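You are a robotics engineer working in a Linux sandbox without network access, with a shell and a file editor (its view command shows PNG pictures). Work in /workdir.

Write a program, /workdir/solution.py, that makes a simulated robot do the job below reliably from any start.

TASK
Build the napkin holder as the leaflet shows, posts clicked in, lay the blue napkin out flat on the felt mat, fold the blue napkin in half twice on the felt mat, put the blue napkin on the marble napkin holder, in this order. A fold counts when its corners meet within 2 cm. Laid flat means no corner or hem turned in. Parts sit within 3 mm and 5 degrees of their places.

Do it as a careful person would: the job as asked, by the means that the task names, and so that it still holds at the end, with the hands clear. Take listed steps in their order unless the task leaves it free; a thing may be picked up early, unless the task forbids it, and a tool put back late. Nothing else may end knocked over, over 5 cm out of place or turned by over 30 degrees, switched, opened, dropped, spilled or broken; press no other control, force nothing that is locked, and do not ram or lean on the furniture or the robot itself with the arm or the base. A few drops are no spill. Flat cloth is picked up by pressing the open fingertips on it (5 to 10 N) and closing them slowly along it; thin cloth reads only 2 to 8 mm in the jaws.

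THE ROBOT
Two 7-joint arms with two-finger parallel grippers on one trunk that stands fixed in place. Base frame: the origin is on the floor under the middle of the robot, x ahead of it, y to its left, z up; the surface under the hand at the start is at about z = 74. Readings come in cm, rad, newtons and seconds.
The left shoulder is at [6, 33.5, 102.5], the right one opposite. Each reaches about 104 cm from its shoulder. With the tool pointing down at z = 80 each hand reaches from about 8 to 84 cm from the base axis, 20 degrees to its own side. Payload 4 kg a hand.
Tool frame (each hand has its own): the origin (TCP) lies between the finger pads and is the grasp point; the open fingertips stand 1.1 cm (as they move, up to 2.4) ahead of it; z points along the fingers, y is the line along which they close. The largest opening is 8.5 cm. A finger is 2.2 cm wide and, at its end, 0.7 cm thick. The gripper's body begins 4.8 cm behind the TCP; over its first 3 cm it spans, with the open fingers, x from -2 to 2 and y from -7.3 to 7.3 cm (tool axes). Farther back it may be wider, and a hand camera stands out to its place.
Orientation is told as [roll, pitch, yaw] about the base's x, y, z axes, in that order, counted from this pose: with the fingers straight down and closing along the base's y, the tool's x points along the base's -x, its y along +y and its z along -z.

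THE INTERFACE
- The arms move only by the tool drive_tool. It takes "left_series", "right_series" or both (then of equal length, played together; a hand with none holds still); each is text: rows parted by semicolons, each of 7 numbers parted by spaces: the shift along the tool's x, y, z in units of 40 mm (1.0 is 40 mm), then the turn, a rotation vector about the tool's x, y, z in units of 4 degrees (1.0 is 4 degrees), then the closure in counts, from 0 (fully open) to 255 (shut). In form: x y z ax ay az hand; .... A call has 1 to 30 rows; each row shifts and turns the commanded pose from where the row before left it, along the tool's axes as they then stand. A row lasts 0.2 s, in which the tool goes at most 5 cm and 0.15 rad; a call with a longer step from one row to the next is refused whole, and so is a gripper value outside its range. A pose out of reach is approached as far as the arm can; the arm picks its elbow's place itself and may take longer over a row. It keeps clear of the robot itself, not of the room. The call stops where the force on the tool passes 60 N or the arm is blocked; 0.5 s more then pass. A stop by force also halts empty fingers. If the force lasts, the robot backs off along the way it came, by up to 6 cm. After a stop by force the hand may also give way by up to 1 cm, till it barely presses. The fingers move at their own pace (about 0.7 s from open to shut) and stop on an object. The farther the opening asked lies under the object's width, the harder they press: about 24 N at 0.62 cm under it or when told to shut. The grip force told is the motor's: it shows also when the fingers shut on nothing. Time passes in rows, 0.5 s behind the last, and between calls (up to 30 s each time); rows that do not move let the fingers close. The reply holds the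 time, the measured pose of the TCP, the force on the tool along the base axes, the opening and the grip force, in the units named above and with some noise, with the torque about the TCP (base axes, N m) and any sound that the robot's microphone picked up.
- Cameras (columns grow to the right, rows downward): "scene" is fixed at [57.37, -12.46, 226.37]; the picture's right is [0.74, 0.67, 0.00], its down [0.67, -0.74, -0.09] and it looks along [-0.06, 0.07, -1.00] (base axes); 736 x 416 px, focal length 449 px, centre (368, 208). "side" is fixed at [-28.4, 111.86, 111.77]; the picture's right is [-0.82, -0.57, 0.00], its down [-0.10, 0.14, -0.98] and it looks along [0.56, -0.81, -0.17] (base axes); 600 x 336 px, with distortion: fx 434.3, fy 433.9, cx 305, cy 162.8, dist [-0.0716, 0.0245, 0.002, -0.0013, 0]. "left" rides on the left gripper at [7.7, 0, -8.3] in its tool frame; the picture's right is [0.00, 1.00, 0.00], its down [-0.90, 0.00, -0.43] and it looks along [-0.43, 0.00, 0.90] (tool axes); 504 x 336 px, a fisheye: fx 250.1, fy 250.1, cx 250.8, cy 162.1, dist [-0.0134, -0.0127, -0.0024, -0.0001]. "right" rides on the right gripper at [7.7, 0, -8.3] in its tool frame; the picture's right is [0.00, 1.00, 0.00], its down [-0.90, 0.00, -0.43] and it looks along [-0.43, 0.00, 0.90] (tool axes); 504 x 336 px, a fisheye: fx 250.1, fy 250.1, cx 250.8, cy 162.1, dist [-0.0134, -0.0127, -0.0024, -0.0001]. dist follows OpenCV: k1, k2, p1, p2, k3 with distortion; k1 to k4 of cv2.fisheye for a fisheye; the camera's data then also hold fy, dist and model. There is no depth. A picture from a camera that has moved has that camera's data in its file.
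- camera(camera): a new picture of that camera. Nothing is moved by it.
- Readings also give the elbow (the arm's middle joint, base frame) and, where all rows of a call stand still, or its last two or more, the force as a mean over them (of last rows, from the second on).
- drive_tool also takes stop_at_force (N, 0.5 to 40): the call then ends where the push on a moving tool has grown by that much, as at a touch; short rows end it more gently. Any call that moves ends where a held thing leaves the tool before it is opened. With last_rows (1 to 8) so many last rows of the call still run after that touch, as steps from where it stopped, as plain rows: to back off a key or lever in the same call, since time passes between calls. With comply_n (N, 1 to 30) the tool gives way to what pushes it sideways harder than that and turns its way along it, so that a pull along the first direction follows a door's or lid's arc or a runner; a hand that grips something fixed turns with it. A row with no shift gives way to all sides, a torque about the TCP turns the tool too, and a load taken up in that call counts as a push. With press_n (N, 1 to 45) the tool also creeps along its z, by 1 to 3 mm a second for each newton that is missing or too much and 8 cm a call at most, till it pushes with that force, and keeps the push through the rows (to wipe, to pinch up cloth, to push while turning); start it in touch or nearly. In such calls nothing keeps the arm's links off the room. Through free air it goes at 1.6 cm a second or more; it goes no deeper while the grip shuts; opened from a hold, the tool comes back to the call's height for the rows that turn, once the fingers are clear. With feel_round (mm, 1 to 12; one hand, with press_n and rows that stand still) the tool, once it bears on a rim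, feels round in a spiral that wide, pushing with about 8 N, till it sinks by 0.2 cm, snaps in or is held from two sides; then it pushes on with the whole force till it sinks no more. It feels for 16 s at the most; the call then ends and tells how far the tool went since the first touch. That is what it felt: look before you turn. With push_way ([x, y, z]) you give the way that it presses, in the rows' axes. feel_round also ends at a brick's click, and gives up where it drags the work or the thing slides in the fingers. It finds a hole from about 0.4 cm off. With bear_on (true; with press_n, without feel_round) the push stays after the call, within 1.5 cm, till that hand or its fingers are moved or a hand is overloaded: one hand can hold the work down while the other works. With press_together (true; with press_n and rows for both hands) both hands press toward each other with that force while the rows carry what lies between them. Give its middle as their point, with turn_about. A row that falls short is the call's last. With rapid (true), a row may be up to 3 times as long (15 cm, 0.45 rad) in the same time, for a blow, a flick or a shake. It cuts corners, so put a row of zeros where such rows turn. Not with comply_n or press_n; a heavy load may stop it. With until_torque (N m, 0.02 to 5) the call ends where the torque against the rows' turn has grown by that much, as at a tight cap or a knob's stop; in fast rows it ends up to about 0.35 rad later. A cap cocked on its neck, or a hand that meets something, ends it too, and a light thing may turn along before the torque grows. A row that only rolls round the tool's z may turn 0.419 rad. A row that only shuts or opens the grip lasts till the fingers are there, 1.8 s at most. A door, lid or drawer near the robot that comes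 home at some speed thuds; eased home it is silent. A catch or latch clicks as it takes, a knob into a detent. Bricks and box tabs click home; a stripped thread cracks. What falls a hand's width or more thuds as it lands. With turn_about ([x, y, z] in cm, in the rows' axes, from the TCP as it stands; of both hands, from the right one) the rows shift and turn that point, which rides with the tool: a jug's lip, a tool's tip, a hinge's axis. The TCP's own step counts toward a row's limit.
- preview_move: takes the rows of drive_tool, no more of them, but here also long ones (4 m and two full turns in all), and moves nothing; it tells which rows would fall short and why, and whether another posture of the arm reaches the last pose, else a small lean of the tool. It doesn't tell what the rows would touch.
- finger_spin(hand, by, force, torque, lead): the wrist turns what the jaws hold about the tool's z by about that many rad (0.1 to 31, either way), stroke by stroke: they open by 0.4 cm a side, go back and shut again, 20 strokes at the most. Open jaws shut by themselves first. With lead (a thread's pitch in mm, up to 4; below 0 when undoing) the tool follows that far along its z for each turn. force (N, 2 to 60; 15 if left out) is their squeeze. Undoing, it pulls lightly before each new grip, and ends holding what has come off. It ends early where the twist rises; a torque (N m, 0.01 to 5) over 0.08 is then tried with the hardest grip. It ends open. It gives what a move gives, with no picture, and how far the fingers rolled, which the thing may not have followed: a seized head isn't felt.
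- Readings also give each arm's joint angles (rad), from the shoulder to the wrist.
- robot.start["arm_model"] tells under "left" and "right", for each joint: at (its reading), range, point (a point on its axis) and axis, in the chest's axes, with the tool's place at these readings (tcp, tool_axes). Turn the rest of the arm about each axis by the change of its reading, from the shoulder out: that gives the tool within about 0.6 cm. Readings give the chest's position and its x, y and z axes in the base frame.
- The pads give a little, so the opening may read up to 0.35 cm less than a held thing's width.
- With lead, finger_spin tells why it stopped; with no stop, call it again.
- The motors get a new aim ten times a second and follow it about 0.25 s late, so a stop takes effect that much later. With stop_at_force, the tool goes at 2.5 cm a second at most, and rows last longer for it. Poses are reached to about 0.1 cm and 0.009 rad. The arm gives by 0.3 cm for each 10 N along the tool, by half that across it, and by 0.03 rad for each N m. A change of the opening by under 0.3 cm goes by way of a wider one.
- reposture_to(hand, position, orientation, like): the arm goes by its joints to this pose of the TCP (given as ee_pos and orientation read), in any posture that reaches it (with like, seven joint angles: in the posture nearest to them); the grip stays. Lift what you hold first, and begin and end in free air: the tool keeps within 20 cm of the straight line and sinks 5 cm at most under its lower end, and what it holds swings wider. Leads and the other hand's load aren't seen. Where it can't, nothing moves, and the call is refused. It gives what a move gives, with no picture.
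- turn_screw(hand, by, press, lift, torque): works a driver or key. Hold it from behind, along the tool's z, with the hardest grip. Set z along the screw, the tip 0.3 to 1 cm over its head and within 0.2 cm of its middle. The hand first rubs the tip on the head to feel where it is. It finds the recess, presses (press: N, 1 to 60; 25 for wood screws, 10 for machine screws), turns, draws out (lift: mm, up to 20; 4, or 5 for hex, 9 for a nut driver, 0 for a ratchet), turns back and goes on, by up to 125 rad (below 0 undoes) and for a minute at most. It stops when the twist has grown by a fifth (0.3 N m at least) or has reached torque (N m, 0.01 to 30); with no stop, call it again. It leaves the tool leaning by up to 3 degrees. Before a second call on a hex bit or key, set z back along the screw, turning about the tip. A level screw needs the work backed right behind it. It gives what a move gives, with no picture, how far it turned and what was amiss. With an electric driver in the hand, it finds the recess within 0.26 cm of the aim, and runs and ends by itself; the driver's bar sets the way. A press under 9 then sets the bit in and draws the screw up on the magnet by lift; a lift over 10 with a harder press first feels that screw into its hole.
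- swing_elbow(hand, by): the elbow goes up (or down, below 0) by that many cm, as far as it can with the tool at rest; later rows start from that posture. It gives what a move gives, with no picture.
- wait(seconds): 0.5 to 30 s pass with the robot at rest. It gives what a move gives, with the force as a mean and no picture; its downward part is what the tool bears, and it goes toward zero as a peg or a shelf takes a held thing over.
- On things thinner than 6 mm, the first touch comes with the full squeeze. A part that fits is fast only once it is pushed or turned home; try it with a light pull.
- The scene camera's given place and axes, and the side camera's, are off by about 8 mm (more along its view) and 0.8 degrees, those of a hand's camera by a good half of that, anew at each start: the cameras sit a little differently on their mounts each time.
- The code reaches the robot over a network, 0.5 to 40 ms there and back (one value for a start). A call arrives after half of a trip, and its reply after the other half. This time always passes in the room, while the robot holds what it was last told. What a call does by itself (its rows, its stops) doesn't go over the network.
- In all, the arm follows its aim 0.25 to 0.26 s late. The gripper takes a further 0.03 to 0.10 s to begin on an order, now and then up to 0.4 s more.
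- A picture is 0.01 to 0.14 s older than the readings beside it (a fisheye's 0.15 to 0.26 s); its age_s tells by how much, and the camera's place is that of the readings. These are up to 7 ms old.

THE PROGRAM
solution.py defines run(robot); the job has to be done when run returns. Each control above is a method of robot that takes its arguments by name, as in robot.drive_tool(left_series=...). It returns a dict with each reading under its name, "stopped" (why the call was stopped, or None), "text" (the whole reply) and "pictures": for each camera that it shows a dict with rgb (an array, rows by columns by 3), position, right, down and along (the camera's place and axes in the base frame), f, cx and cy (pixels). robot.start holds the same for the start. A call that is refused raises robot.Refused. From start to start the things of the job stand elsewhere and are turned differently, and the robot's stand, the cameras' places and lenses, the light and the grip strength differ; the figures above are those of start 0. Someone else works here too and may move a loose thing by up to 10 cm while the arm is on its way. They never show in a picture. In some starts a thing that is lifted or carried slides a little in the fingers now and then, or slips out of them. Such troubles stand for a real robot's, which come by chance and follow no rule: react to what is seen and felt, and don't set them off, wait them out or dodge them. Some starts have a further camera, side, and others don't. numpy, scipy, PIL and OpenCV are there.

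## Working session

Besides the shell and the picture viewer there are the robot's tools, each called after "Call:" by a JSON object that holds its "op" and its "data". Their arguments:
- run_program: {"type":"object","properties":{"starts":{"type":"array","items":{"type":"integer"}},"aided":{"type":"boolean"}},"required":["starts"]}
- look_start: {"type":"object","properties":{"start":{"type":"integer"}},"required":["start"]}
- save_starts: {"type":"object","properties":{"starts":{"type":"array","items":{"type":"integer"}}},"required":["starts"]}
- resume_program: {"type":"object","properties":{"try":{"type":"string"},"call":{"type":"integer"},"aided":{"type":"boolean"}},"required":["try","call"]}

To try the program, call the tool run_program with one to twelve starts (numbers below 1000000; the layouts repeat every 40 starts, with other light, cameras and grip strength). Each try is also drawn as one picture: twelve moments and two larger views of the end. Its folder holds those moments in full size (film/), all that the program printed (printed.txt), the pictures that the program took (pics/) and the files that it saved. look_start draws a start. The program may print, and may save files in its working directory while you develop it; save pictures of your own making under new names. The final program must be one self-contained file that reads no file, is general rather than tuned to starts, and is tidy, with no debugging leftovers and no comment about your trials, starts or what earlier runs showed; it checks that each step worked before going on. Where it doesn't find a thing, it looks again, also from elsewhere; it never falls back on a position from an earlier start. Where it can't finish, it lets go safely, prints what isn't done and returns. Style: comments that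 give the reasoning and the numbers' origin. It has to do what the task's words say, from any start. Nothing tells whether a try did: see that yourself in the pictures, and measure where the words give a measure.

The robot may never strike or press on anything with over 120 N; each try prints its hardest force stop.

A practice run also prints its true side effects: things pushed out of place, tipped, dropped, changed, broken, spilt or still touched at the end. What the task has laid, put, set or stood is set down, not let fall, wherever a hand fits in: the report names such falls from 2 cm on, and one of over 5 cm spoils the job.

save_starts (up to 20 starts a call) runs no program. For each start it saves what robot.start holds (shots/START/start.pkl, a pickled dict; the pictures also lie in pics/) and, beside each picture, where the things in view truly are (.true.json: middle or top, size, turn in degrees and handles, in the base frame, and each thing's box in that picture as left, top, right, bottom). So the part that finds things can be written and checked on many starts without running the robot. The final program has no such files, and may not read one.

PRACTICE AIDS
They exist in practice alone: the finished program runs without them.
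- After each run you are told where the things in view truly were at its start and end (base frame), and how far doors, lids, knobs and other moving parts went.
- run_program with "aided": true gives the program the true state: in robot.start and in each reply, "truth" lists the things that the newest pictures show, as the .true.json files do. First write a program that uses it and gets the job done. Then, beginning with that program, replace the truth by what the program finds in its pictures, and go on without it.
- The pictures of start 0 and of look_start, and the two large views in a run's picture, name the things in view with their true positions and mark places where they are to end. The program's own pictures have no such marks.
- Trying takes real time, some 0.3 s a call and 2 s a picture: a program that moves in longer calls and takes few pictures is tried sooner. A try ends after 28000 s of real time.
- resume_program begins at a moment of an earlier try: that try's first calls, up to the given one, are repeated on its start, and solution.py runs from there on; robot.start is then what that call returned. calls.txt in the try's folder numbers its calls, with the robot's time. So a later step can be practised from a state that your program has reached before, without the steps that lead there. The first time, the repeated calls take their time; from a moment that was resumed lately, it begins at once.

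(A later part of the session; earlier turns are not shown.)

```bash
cd /workdir && ls src dev && wc -l src/* && cat dev/B.sh && cat src/50_holder.py
```

```text
dev:
B.sh
R.sh
X.sh
_x.py
ap.py
b.sh
base0.py
c0.py
c1.py
c10.py
c11.py
c12.py
c13.py
c14.py
c15.py
c16.py
c17.py
c18.py
c19.py
c2.py
c20.py
c21.py
c22.py
c23.py
c24.py
c25.py
c26.py
c3.py
c4.py
c5.py
c6.py
c7.py
c8.py
c9.py
e1.py
e2.py
ld.py
lg.sh
m1.py
m10.py
m11.py
m2.py
m3.py
m4.py
m5.py
m6.py
m7.py
m8.py
m9.py
mock.py
mont.py
n.sh
ov.py
spy.py
t2.py
t3.py
t_cal.py
t_hand.py
t_head.py
t_parts.py
tp.py
v.sh
vz.sh

src:
10_head.py
20_motion.py
25_cloth_motion.py
30_vision.py
35_parts.py
37_outline.py
40_work.py
50_holder.py
60_spread.py
70_fold.py
80_run.py
    79 src/10_head.py
   236 src/20_motion.py
    21 src/25_cloth_motion.py
   188 src/30_vision.py
   293 src/35_parts.py
    86 src/37_outline.py
   120 src/40_work.py
   364 src/50_holder.py
   450 src/60_spread.py
   210 src/70_fold.py
    65 src/80_run.py
  2112 total
#!/bin/bash
cd /workdir; cat src/[1-8]*.py dev/spy.py dev/$1.py > solution.py; python -c "import solution"

# ---------------------------------------------------------------------------------------------
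# Building the holder, with the right hand
# ---------------------------------------------------------------------------------------------

# Each socket (ahead, left), the camera's side for a look at it, and its side while the post goes in.
# In this order the camera never comes down on a seated post; the wall and the leaflet stay clear.
SOCKETS = (((-1, -1), -55 * DEG, 60 * DEG), ((-1, 1), 60 * DEG, 60 * DEG),
           ((1, 1), 125 * DEG, 125 * DEG), ((1, -1), 35 * DEG, 125 * DEG))
POST_LEAN = -15 * DEG  # lets the camera see the post's foot past the fingertips
RAIL_GRIP_OFF = 3.2  # so far from its middle, the far eye is in the camera's view
HAND = "right"


class Builder:
    def __init__(self, bench):
        self.bench, self.arms = bench, bench.arms
        self.seated, self.railed, self.stray = [], [], False

    def build(self):
        for corner, look_side, side in SOCKETS:
            for _ in range(6):
                if self.set_post(np.array(corner), look_side, side):
                    break
            else:
                raise Failed("a post is not clicked in")
        for side in (-1, 1):
            for _ in range(6):
                if self.set_rail(side) and self.rail_shows(side):
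                    self.railed.append(side)
                    break
                self.clear_posts()
            else:
                raise Failed("a rail is not on its posts")

    def holds(self, least):
        return least < self.arms.opening(HAND) < least + 1.1

    def touch_down(self, position, axes, floor):
        """Sink with open fingers till they touch, and back off a little; False if they land too high."""
        arms = self.arms
        ahead = -2.45 * axes[2, 2] + 1.1 * abs(axes[2, 0])  # from the TCP down to the fingers' lowest corner
        arms.settle(HAND, at(position, floor + ahead + 2.0), axes)
        arms.shift(HAND, -UP * 2.6, speed=2.5, stop_at_force=3)
        height = arms.position(HAND)[2] - ahead - floor
        arms.shift(HAND, UP * 0.12)
        return height < 0.5

    def release(self, rise_to=90):
        self.arms.go(HAND, grip=grip_for(3.0), rest=1)
        self.bench.rise(HAND, rise_to)

    def set_down(self, position, axes):
        """Lower what the hand holds at a pose till it bears, and let go."""
        self.arms.go(HAND, position, axes, speed=12)
        self.arms.shift(HAND, -UP * 6, speed=2.5, stop_at_force=2.5)
        if abs(axes[2, 1]) > 0.2:  # room for the lower finger to open
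            self.arms.shift(HAND, UP * 1.2 * abs(axes[2, 1]))
        self.release()

    # Posts

    def two_views(self, point, z):
        bench = self.bench
        bench.rise(HAND, 90)
        return [bench.look_at(HAND, point + at(bench.holder.left * y, 0), z, bench.holder.yaw, 10 * DEG, 0)
                for y in (6, -1)]

    def take_from_block(self):
        """Take the leftmost post out of the block."""
        holder = self.bench.holder
        for ahead, left, z in ((19, 0, 95), (17, 8, 102)):
            block = at(holder.place(ahead, left), 81)
            posts = [xy for xy in find_standing_posts(self.two_views(block, z), block[:2], 22, POST_IN_BLOCK_Z)
                     if np.abs(holder.local(xy)).max() > MARBLE_HALF + 1]
            note('POSTS', np.array(posts), truth('brass post'))  # DEV
            for xy in sorted(posts, key=lambda xy: -holder.local(xy)[1]):
                held = self.take_standing(xy, POST_IN_BLOCK_Z, 125 * DEG)
                if held:
                    return held
        self.stray = True
        return None

    def take_standing(self, xy, z, side):
        """Lift a post that stands with its middle at the height z. Returns how it lies in the hand."""
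        bench, arms = self.bench, self.arms
        axes = tool(bench.holder.yaw + side, POST_LEAN)
        arms.go(HAND, at(xy, 90), axes, grip_for(3.0))
        arms.go(HAND, at(xy, z + 7.2))
        close = find_standing_posts([bench.look(HAND)], xy, 2.0, z)
        note('CLOSE', np.array(close), truth('brass post', near=xy))  # DEV
        if close:
            arms.settle(HAND, at(close[0], z + 6.7), axes)
            if arms.shift(HAND, -UP * 6.25, speed=8):
                middle = axes.T @ (at(close[0], z) - arms.position(HAND))
                arms.go(HAND, grip=255, rest=1)
                if self.holds(0.9) and arms.go(HAND, at(close[0], 81.8), speed=2.5, stop_at_force=12):
                    return middle * (1, 0, 1), axes.T @ UP
        self.release()
        return None

    def take_stray(self, side):
        """Search the table for a post that has slipped out of the hand, and take it up."""
        bench, holder = self.bench, self.bench.holder
        for ahead, left in ((0, 0), (-9, -4), (14, 0), (-4, 22), (10, 28)):
            place = holder.place(ahead, left)
            views = self.two_views(at(place, MARBLE_Z), 100)
            lying = [(score, post, z) for z in (MARBLE_Z, TABLE_Z, MAT_Z)
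                     for score, post in find_lying_posts(views, place, 24, z) if bench.floor(post.middle) == z]
            note('LYING', [(round(s, 2), p.middle.round(1).tolist(), round(p.yaw / DEG), z) for s, p, z in lying], truth('brass post'))  # DEV
            if lying:
                return self.take_lying(*max(lying, key=lambda found: found[0])[1:])
            for z in (MARBLE_Z, TABLE_Z):
                for xy in find_standing_posts(views, place, 24, z + POST_HALF):
                    known = any(norm(holder.local(xy) - np.array(corner) * SOCKET_OFF) < 2 for corner in self.seated)
                    if bench.floor(xy) == z and not known and (z == MARBLE_Z or holder.local(xy)[0] < MARBLE_HALF):
                        return self.take_standing(xy, z + POST_HALF, side), POST_LEAN
        self.stray = False
        return None, 0.0

    def take_lying(self, post, floor):
        """Lay a post on the marble with its head to the left, and take it again with the hand leaning by
        45 degrees. Half a turn of the wrist then stands it upright."""
        bench, arms, holder = self.bench, self.arms, self.bench.holder
        for lean in (0.0, 45 * DEG):
            sides = [post.yaw + math.pi] if lean else [post.yaw, post.yaw + math.pi]
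            side = min(sides, key=lambda side: strain(HAND, at(post.middle, 78), tool(side)) + abs(wrap(side - 1)))
            view = bench.look_at(HAND, at(post.middle, floor), 87, side, lean * 0.7, grip_for(3.0))
            close = find_lying_posts([view], post.middle, 3.0, floor)
            note('CLOSE', [(round(s, 2), p.middle.round(2).tolist(), round(p.yaw / DEG)) for s, p in close], truth('brass post', near=post.middle), truth('brass post', 'yaw'))  # DEV
            if not close:
                return None, 0.0
            post = max(close, key=lambda found: found[0])[1]
            if lean and abs(wrap(post.yaw + math.pi - side)) > 1:
                return None, 0.0
            axes = tool(side + wrap(post.yaw - side, math.pi), lean)
            landed = self.touch_down(at(post.place(1.0 if lean else 0, 0), 0) - 2.4 * axes[:, 2], axes, floor)
            held = axes.T @ (at(post.middle, floor + 0.7) - arms.position(HAND)) * (1, 0, 1), axes.T @ at(post.ahead, 0)
            if landed:
                arms.go(HAND, grip=255, rest=1)
            if not (landed and self.holds(0.9)):
                self.release()
                return None, 0.0
            bench.rise(HAND, 82 if floor == MARBLE_Z else 87)
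            if not lean:
                axes = turn(UP * wrap(holder.yaw + math.pi / 2 - post.yaw)) @ axes
                post, floor = Frame(holder.middle, holder.yaw + math.pi / 2), MARBLE_Z
                arms.go(HAND, at(post.middle, arms.aim[HAND][0][2]), speed=12)
                self.set_down(at(post.middle, 80), axes)
        arms.go(HAND, at(holder.middle, 86), speed=10)
        arms.go(HAND, axes=tool(holder.yaw + math.pi / 2, -45 * DEG))
        return held, -45 * DEG

    def set_post(self, corner, look_side, side):
        """Fetch a post and click it into the socket at this corner."""
        bench, arms = self.bench, self.arms
        held, lean = self.take_stray(side) if self.stray else (self.take_from_block(), POST_LEAN)
        if held is None:
            return False
        self.stray = True  # until it is in its socket
        if lean != POST_LEAN:
            look_side = side = math.pi / 2
        ahead, left = bench.holder.local(arms.position(HAND))
        if ahead > MARBLE_HALF:  # pass between the far sockets
            arms.go(HAND, at(bench.holder.place(SOCKET_OFF, np.clip(left, -5, 5)), 81.8), speed=15)
        for height in (1.6, 4.0, 4.0):
            holder = bench.holder
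            axes = tool(holder.yaw + look_side, lean)
            # The sockets are 5 cm from the table's edges, so the look is taken from well inside them.
            foot = held[0] - held[1] * POST_HALF
            beside = holder.place(*corner * ((5.0, 5.0) if lean == POST_LEAN else (4.0, 9.0)))
            arms.go(HAND, at(beside, SOCKET_Z + height) - axes @ foot, axes, speed=15)
            view = bench.look(HAND)
            if not self.holds(0.9):
                self.release()
                return False
            held = find_in_hand(view, post_shape, *held, np.arange(-4.4, 1.3, 0.4)) or held
            note('HELD', arms.position(HAND) + arms.pose(HAND)[1] @ held[0], arms.pose(HAND)[1] @ held[1], truth('brass post', near=arms.position(HAND)))  # DEV
            socket = find_socket(view, holder.place(*corner * SOCKET_OFF), 2.0)
            note('SOCKET', socket, holder.place(*corner * SOCKET_OFF))  # DEV
            if socket is None:
                if height > 2:
                    bench.find_base()
                continue
            axes, foot = tool(holder.yaw + side, lean), held[0] - held[1] * POST_HALF
            axes = turn(np.cross(axes @ held[1], UP)) @ axes
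            clicked = arms.go(HAND, at(beside, SOCKET_Z + 1.2) - axes @ foot, axes) and self.insert(socket, axes, foot)
            note('INSERT', clicked, truth('brass post', near=socket))  # DEV
            if clicked:
                self.release()
                self.seated.append(corner)
                self.stray = False
                return True
            if not self.holds(0.9):
                self.release()
                return False
            arms.shift(HAND, UP * 2.8, speed=5)
        self.set_down(at(bench.holder.middle, MARBLE_Z + 2.5) - axes @ (held[0] - held[1] * POST_HALF), axes)
        return False

    def insert(self, socket, axes, foot):
        """Push the held post's foot into the socket. True if it then withstands a light pull."""
        arms = self.arms
        down = [float(v) for v in axes.T @ -UP]

        def depth():
            return SOCKET_Z - (arms.position(HAND) + axes @ foot)[2]

        if not (arms.settle(HAND, at(socket, SOCKET_Z + 0.8) - axes @ foot, axes, speed=7) and self.holds(0.9)):
            return False
        arms.shift(HAND, -UP * 2.6, speed=2, stop_at_force=6)
        snapped = arms.heard("snap")
        note('depth', depth(), snapped)  # DEV
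        if not snapped and depth() < 0.55:  # the pin is 1.05 cm long: it stands on the rim
            arms.go(HAND, rest=2, press_n=12, feel_round=4, push_way=down)
            snapped = arms.heard("snap")
            note('felt', depth(), snapped)  # DEV
        if not snapped and self.holds(0.9):
            arms.shift(HAND, -UP * 1.2, speed=1.5, stop_at_force=15)
            note('pushed', depth(), arms.heard("snap"))  # DEV
        arms.go(HAND, arms.position(HAND) + UP * 0.05)
        return self.holds(0.9) and not arms.shift(HAND, UP * 0.7, speed=0.7, stop_at_force=3) and self.holds(0.9)

    # Rails

    def seated_posts(self, side):
        """Where the near and the far post on this side stand, seen from close by."""
        bench = self.bench
        for z in (90, 94, 90):
            places = [bench.holder.place(ahead * SOCKET_OFF, side * SOCKET_OFF) for ahead in (-1, 1)]
            found = [find_seated_post(bench.look_at(HAND, at(xy, 82), z, bench.holder.yaw), xy, 2.0) for xy in places]
            note('HEADS', found[0], found[1], [truth('brass post', near=xy) for xy in places])  # DEV
            if all(xy is not None for xy in found) and abs(norm(found[1] - found[0]) - 2 * SOCKET_OFF) < 0.5:
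                return found
            bench.find_base()
        raise Failed("a post is missing from its socket")

    def take_rail(self):
        """Pick up a loose rail. Returns how it lies in the hand, and the hand's lean."""
        bench, arms = self.bench, self.arms
        rails = []
        for frame, ahead, left in ((bench.mat, 0, -3), (bench.holder, 0, 5), (bench.mat, 8, 8), (bench.mat, -8, -10)):
            place = frame.place(ahead, left)
            view = bench.look_at(HAND, at(place, MAT_Z), 108, frame.yaw, 10 * DEG, 0)
            rails = [rail for rail in find_rails(view, place, 32, bench.floor(place) + 0.5)
                     if not self.is_seated(view, rail)]
            if rails:
                break
        note('RAILS', np.array([r.middle for r in rails]), truth('brass rail'))  # DEV
        for rail in sorted(rails, key=lambda rail: norm(rail.middle - bench.holder.middle)):
            floor = bench.floor(rail.middle)
            side, lean = min(((wrap(rail.yaw, math.pi) + half, lean * DEG) for lean in (0, 10, 20, 30)
                              for half in (0, math.pi)),
                             key=lambda o: strain(HAND, at(rail.middle + way(o[0]) * RAIL_GRIP_OFF, 78), tool(*o)))
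            arms.go(HAND, at(rail.middle + way(side) * (RAIL_GRIP_OFF - 14 * math.sin(lean)), 89), tool(side, lean),
                    grip_for(3.0))
            close = find_rails(bench.look(HAND), rail.middle, 3.0, floor + 0.5)
            note('CLOSE', np.array([r.middle for r in close]), truth('brass rail', near=rail.middle))  # DEV
            if not close:
                continue
            side += wrap(close[0].yaw - side, math.pi)
            axes = tool(side, lean)
            if self.touch_down(at(close[0].middle + way(side) * RAIL_GRIP_OFF, 0) - 2 * axes[:, 2], axes, floor):
                middle = axes.T @ (at(close[0].middle, floor + 0.5) - arms.position(HAND))
                arms.go(HAND, grip=255, rest=1)
                if self.holds(0.5):
                    return (middle * (1, 0, 1), axes.T @ at(way(side), 0)), lean
            self.release()
            break
        return None, 0.0

    def is_seated(self, view, rail):
        """Whether what looks like a lying rail is one on the posts, seen against the table."""
        raised = view.on_plane(view.project(at(rail.middle, MAT_Z + 0.5)), RAIL_SEATED_Z)
        ahead, left = self.bench.holder.local(raised)
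        return abs(ahead) < 5 and abs(abs(left) - SOCKET_OFF) < 1.2 and abs(wrap(rail.yaw - self.bench.holder.yaw, math.pi)) < 0.1

    def lay_aside(self, roll=0.0):
        """Put the held rail on the mat. One that stands on edge topples flat from a roll of over 30 degrees."""
        arms, mat = self.arms, self.bench.mat
        view = self.bench.look_at(HAND, at(mat.middle, MAT_Z), 102, mat.yaw, 10 * DEG)
        others = [mat.local(rail.middle)[1] for rail in find_rails(view, mat.middle, 26, MAT_Z + 0.5)]
        xy = mat.place(0, max((-12, -4, 4, 12), key=lambda left: min([abs(left - y) for y in others] + [12])))
        axes = tilt(tool(mat.yaw), mat.left, roll)
        arms.go(HAND, at(xy, 88), axes)
        self.set_down(at(xy, 81), axes)

    def set_rail(self, side):
        """Fetch a rail and lay its eyes over the pins of the two posts on this side."""
        bench, arms = self.bench, self.arms
        near, far = self.seated_posts(side)
        held, lean = self.take_rail()
        if held is None:
            return False
        arms.go(HAND, at(arms.aim[HAND][0], 85) - UP * (arms.aim[HAND][1] @ held[0])[2], speed=12)
        if arms.opening(HAND) > 0.92:  # the bar is 0.8 cm wide and 1 cm high
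            self.lay_aside(40 * DEG)
            return False
        along = unit(far - near)
        axes = tool(heading(along), lean)
        beside = (near + far) / 2 - left_of(along) * side * 3.5
        for nudge in ((0, 0), (0.25, 0), (-0.25, 0), (0, 0.25), (0, -0.25)):
            if not (self.holds(0.5) and arms.go(HAND, at(beside, 85) - axes @ held[0], axes, speed=15)):
                break
            view = bench.look(HAND)
            held = self.holds(0.5) and find_in_hand(view, rail_shape, *held, np.arange(-2.4, 2.5, 0.4))
            note('HELD', held and (arms.position(HAND) + arms.pose(HAND)[1] @ held[0]), held and held[1], truth('brass rail', near=arms.position(HAND)))  # DEV
            again = find_seated_post(view, far, 2.0)
            note('FAR', again, far)  # DEV
            if not held or again is None or norm(again - far) > 0.7:  # the base has been moved
                break
            middle = Frame((near + far) / 2, heading(along)).place(*nudge)
            axes = turn(np.cross(axes @ held[1], at(along, 0))) @ axes
            if not (arms.go(HAND, at(middle, 85) - axes @ held[0], axes, speed=10)
                    and arms.settle(HAND, at(middle, RAIL_SEATED_Z + 2.1) - axes @ held[0], axes)):
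                break
            arms.shift(HAND, -UP * 2.8, speed=2, stop_at_force=8)
            height = (arms.position(HAND) + axes @ held[0])[2] - RAIL_SEATED_Z
            note('ON', height, truth('brass rail', near=middle))  # DEV
            if abs(height) < 0.35 and self.holds(0.5):
                self.release(92)
                return True
            arms.shift(HAND, UP * (2.9 - height), speed=5)
        if self.holds(0.5):
            self.lay_aside()
        else:
            self.release(92)
        return False

    def sits(self, middle, along):
        """The side over whose posts a rail at this place lies, or 0. Whether it is down on them is felt, not seen."""
        holder = self.bench.holder
        ahead, left = holder.local(middle)
        over = (math.hypot(ahead, abs(left) - SOCKET_OFF) < 1.5 and abs(middle[2] - RAIL_SEATED_Z) < 1.2
                and norm(np.cross(along, at(holder.ahead, 0))) < 8 * DEG)
        return int(np.sign(left)) if over else 0

    def rails_over_base(self):
        holder = self.bench.holder
        views = [self.bench.look_at(HAND, at(holder.place(0, left), 80), 102, holder.yaw + side * DEG, 10 * DEG, 0)
                 for left, side in ((0, 0), (4, 80))]
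        rails = find_leaning_rails(views, holder.middle, 22)
        note('OVER', [(np.round(m, 2).tolist(), np.round(a, 2).tolist()) for m, a in rails], truth('brass rail'))  # DEV
        return rails

    def rail_shows(self, side):
        return any(self.sits(*rail) == side for rail in self.rails_over_base())

    def clear_posts(self):
        """Take away a rail that has fallen on the posts or leans on one."""
        arms = self.arms
        self.bench.find_base()
        for middle, along in self.rails_over_base():
            if self.sits(middle, along) not in self.railed and middle[2] > MARBLE_Z + 1.2:
                axes = tool(wrap(heading(along), math.pi))
                arms.go(HAND, at(middle, 92), axes, grip_for(3.5))
                arms.go(HAND, middle + UP * 4.5, speed=10)
                if arms.go(HAND, middle + UP * 1.4, speed=2.5, stop_at_force=4):
                    arms.go(HAND, grip=255, rest=1)
                if self.holds(0.5) and arms.go(HAND, at(middle, middle[2] + 4.5), speed=2.5, stop_at_force=8):
                    self.bench.rise(HAND, 92)
                    self.lay_aside()
                else:
                    self.release(92)
```

```bash
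cd /workdir && cat src/10_head.py src/20_motion.py
```

```text
"""Build the napkin holder, lay the napkin flat, fold it twice and put it on the holder.

Lengths are in cm and angles in rad, in the robot's base frame, unless a name says otherwise.
"""
import itertools
import math
import re
from collections import namedtuple
from functools import cached_property

import cv2
import numpy as np
from scipy import ndimage
from scipy.optimize import least_squares, minimize
from scipy.spatial.transform import Rotation

HANDS = ("left", "right")
UP = np.array([0.0, 0.0, 1.0])
DEG = math.pi / 180

TABLE_Z = 74.0
MAT_Z = 74.5


class Failed(Exception):
    """A step cannot be finished."""


def unit(v):
    v = np.asarray(v, float)
    return v / max(np.linalg.norm(v), 1e-9)


def norm(v):
    return float(np.linalg.norm(v))


def wrap(angle, period=2 * math.pi):
    return (angle + period / 2) % period - period / 2


def heading(v):
    return math.atan2(v[1], v[0])


def way(angle):
    return np.array([math.cos(angle), math.sin(angle)])


def left_of(v):
    return np.array([-v[1], v[0]])


def at(xy, z):
    return np.array([xy[0], xy[1], z], float)


def turn(vector):
    return Rotation.from_rotvec(vector).as_matrix()


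def turn_between(a, b):
    """The rotation vector, in base axes, that takes orientation a to b."""
    return Rotation.from_matrix(b @ a.T).as_rotvec()


class Frame:
    """A place and a heading on the table."""

    def __init__(self, middle, yaw=0.0):
        self.middle, self.yaw = np.array(middle[:2], float), yaw
        self.ahead, self.left = way(yaw), left_of(way(yaw))

    def place(self, ahead, left):
        return self.middle + self.ahead * ahead + self.left * left

    def local(self, xy):
        return (np.asarray(xy)[..., :2] - self.middle) @ np.array([self.ahead, self.left]).T


# ---------------------------------------------------------------------------------------------
# Motion
# ---------------------------------------------------------------------------------------------

FINGERS_DOWN = np.diag([-1.0, 1.0, -1.0])
SHOULDER = {"left": np.array([6.0, 33.5, 102.5]), "right": np.array([6.0, -33.5, 102.5])}
UPPER_ARM, FOREARM, HAND_LENGTH = 42.1, 31.5, 31.0  # from the joint points of arm_model
ROW_SHIFT, ROW_TURN = 4.8, 0.145  # a little under what a row may do
GIVE = np.array([0.015, 0.015, 0.03])  # cm for each N along the tool's axes


def tool(side, lean=0.0, toward=None):
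    """Tool axes with the fingers down and the camera on the side that has the heading `side`.

    The fingers then lean by `lean` toward the heading `toward`. By default that is the camera's
    side, which keeps the closing line level.
    """
    axes = turn(UP * (side - math.pi)) @ FINGERS_DOWN
    return turn(-at(left_of(way(side if toward is None else toward)), 0) * lean) @ axes


def elbow_and_wrist(hand, position, axes):
    """Where they are for a pose of the tool, with the elbow up."""
    wrist = position - HAND_LENGTH * axes[:, 2]
    along, span = unit(wrist - SHOULDER[hand]), min(norm(wrist - SHOULDER[hand]), UPPER_ARM + FOREARM - 0.1)
    foot = (UPPER_ARM ** 2 - FOREARM ** 2 + span ** 2) / (2 * span)
    height = math.sqrt(max(UPPER_ARM ** 2 - foot ** 2, 0))
    return SHOULDER[hand] + along * foot + unit(UP - along * along[2]) * height, wrist


def arm_shape(hand, position, axes):
    """Shoulder-to-wrist distance, wrist bend and wrist twist.

    The twist is 0 with the camera opposite the elbow; the last joint ends at +-175 degrees of it.
    """
    elbow, wrist = elbow_and_wrist(hand, position, axes)
    forearm = axes.T @ unit(wrist - elbow)
    return norm(wrist - SHOULDER[hand]), math.acos(np.clip(forearm[2], -1, 1)), math.atan2(forearm[1], forearm[0])


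def crowding(poses):
    """By how much the middle lines of the forearms and hands come nearer than 20 cm; at 14 they balk."""
    lines = []
    for hand, (position, axes) in poses.items():
        elbow, wrist = elbow_and_wrist(hand, position, axes)
        lines.append(np.r_[np.linspace(elbow, wrist, 8), np.linspace(wrist, position, 8)])
    return max(0.0, 20 - np.linalg.norm(lines[0][:, None] - lines[1], axis=2).min())


def strain(hand, position, axes):
    """How far a pose lies outside the range in which the arm moves freely; 0 inside it."""
    stretch, bend, twist = arm_shape(hand, position, axes)
    return (max(0, stretch - 70.0) + max(0, 29.0 - stretch)
            + max(0, bend - 106 * DEG) * 20 + max(0, 20 * DEG - bend) * 20
            + max(0, abs(twist) - 155 * DEG) * 20)


def outward(hand, position):
    return heading(np.asarray(position[:2]) - SHOULDER[hand][:2])


def grip_for(opening):
    """Closure counts for an opening in cm (measured with empty fingers)."""
    return int(round(np.interp(opening, [0.0, 0.4, 1.8, 4.52, 8.5], [255, 240, 200, 120, 0])))


class Arms:
    """Drives the hands to poses given in the base frame."""

    def __init__(self, robot):
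        self.robot = robot
        self.state = robot.start
        self.aim = {hand: self.pose(hand) for hand in HANDS}
        self.grip = {hand: grip_for(self.opening(hand)) if self.opening(hand) > 1.6 else 255 for hand in HANDS}

    def pose(self, hand):
        axes = Rotation.from_euler("xyz", self.state[hand + "_orientation"]).as_matrix() @ FINGERS_DOWN
        return np.array(self.state[hand + "_ee_pos"], float), axes

    def position(self, hand):
        return self.pose(hand)[0]

    def opening(self, hand):
        return self.state[hand + "_opening"]

    def force(self, hand):
        return np.array(self.state[hand + "_ft_force"], float)

    def play(self, paths, still_held=None, **options):
        """Run rows through the poses {hand: [(position, axes, grip), ...]}; True if not stopped.

        Cloth that settles in the jaws can pass for a lost load. The rows go on if `still_held` says so.
        """
        series = {}
        for hand, path in paths.items():
            position, axes = self.aim[hand]
            series[hand] = []
            for new_position, new_axes, grip in path:
                shift = axes.T @ (new_position - position) / 4.0
                spin = axes.T @ turn_between(axes, new_axes) / (4 * DEG)
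                series[hand].append(" ".join("%.4f" % v for v in (*shift, *spin)) + " %d" % grip)
                position, axes = new_position, new_axes
        count = len(next(iter(series.values())))
        for first in range(0, count, 30):
            last = min(first + 30, count)
            self.state = self.robot.drive_tool(
                **{hand + "_series": ";".join(rows[first:last]) for hand, rows in series.items()}, **options)
            for hand, path in paths.items():
                self.aim[hand], self.grip[hand] = path[last - 1][:2], path[last - 1][2]
            # The robot keeps its commanded pose from call to call, but moves it at a stop, while it
            # presses and where a row falls short. The measured pose and the arm's give then tell it.
            moved = self.state["stopped"] or "press_n" in options or "out of reach" in self.state["text"]
            for hand in paths:
                position, axes = self.pose(hand)
                force = axes.T @ self.force(hand)
                if norm(force) > 3:
                    position = position - axes @ (force * GIVE)
                off = norm(position - self.aim[hand][0]) > 0.3 or norm(turn_between(axes, self.aim[hand][1])) > 0.02
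                if moved or (off and norm(force) < 4):
                    self.aim[hand] = (position, axes)
            if self.state["stopped"]:
                lost = re.search(r"in row (\d+).*left the tool", self.state["text"])
                if not (lost and still_held and still_held()):
                    return False
                row = first + int(lost.group(1)) - 1
                return self.play({hand: path[row:] for hand, path in paths.items()}, still_held if row else None, **options)
        return True

    def line(self, hand, start, goal):
        """A pose as a function of 0..1 on a straight way, and its length, swing and roll.

        The hand rolls the way round that keeps the last joint off its ends.
        """
        (p, a), (q, b) = start, goal
        cross = np.cross(a[:, 2], b[:, 2])
        swing = unit(cross) * math.atan2(norm(cross), a[:, 2] @ b[:, 2])
        rest = (turn(swing) @ a).T @ b
        roll = math.atan2(rest[1, 0], rest[0, 0])

        def pose(s, roll):
            return p + (q - p) * s, turn(swing * s) @ a @ turn(UP * roll * s)

        def wound(roll):
            twist = np.unwrap([arm_shape(hand, *pose(s, roll))[2] for s in np.linspace(0, 1, 17)])
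            if start is self.aim[hand]:
                joint = self.state[hand + "_joint angles"][6] * (1 if hand == "right" else -1)
                twist += 2 * math.pi * round((joint - twist[0]) / (2 * math.pi))
            return max(abs(twist[-1]), 175 * DEG) + 0.01 * abs(roll)

        if abs(roll) > 0.1:
            roll = min(roll, roll - math.copysign(2 * math.pi, roll), key=wound)
        return (lambda s: pose(s, roll)), norm(q - p), norm(swing), abs(roll)

    def move(self, goals, speed=20.0, rest=0, **options):
        """Move straight to {hand: (position, axes[, grip])}; a list of such goals is a way through them.

        None keeps a value. The speed is in cm/s; `rest` rows that stand still are added.
        """
        goals = goals if isinstance(goals, list) else [goals]
        paths = {hand: [] for hand in goals[0]}
        poses = {hand: self.aim[hand] for hand in paths}
        grips = {hand: self.grip[hand] for hand in paths}
        for goal in goals:
            lines, count = {}, 1
            for hand, (position, axes, *grip) in goal.items():
                end = (poses[hand][0] if position is None else np.array(position, float),
                       poses[hand][1] if axes is None else axes)
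                lines[hand], length, swing, roll = self.line(hand, poses[hand], end)
                rows = max(length / min(speed * 0.2, ROW_SHIFT), math.hypot(swing, roll) / ROW_TURN)
                count = max(count, math.ceil(rows - 1e-6))
                poses[hand], grips[hand] = end, grip[0] if grip else grips[hand]
            for hand, pose in lines.items():
                paths[hand] += [(*pose(k / count), grips[hand]) for k in range(1, count + 1)]
        return self.play({hand: path + path[-1:] * rest for hand, path in paths.items()}, **options)

    def go(self, hand, position=None, axes=None, grip=None, **options):
        return self.move({hand: (position, axes) if grip is None else (position, axes, grip)}, **options)

    def shift(self, hand, by, **options):
        return self.go(hand, self.aim[hand][0] + by, **options)

    def settle(self, hand, position, axes, speed=10.0):
        """Go to a pose and take out most of the 1 mm and half degree that the joints' play leaves."""
        if not self.go(hand, position, axes, speed=speed):
            return False
        for _ in range(3):
            now, now_axes = self.pose(hand)
            error, twist = position - now, turn_between(now_axes, axes)
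            if norm(error[:2]) < 0.07 and abs(error[2]) < 0.15 and norm(twist) < 0.005:
                break
            aim, aim_axes = self.aim[hand]
            self.go(hand, aim + 0.6 * error, turn(0.6 * twist) @ aim_axes)
        return True

    def tool_pose(self, hand, angles):
        """Forward kinematics from the arm model in the start readings."""
        model = self.robot.start["arm_model"][hand]
        position, axes = np.array(model["tcp"], float), np.array(model["tool_axes"], float).T
        for k in reversed(range(7)):
            swing, point = turn(unit(model["axis"][k]) * (angles[k] - model["at"][k])), np.array(model["point"][k])
            position, axes = point + swing @ (position - point), swing @ axes
        return position + self.state["chest position"], axes

    def straighten(self, hand, swivel, within=0.15):
        """Set the arm's third joint, which swings the elbow, while the tool stays where it is.

        Rows leave that joint nearly as it is, so the posture then holds for the moves that follow.
        A wrist that has bent through straight to its other side is turned back as well.
        """
        angles = np.array(self.state[hand + "_joint angles"], float)
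        if angles[5] < 0:
            angles[4:] = angles[4] + math.pi, -angles[5], angles[6] + math.pi
        elif abs(angles[2] - swivel) < within:
            return
        position, axes = self.pose(hand)

        def miss(q, third):
            p, a = self.tool_pose(hand, q)
            return np.r_[p - position, 30 * turn_between(a, axes), 30 * (q[2] - third)]

        for third in np.linspace(angles[2], swivel, 5)[1:]:
            angles = least_squares(miss, angles, args=(third,)).x
        try:
            self.state = self.robot.reposture_to(
                hand=hand, position=self.state[hand + "_ee_pos"], orientation=self.state[hand + "_orientation"],
                like=[float(wrap(q)) for q in angles])
        except self.robot.Refused:
            self.state = self.robot.swing_elbow(hand=hand, by=20)
        self.aim[hand] = self.pose(hand)

    def heard(self, sound):
        return any(line.startswith("heard") and sound in line for line in self.state["text"].split("\n"))

    def wait(self, seconds):
        self.state = self.robot.wait(seconds=seconds)
```

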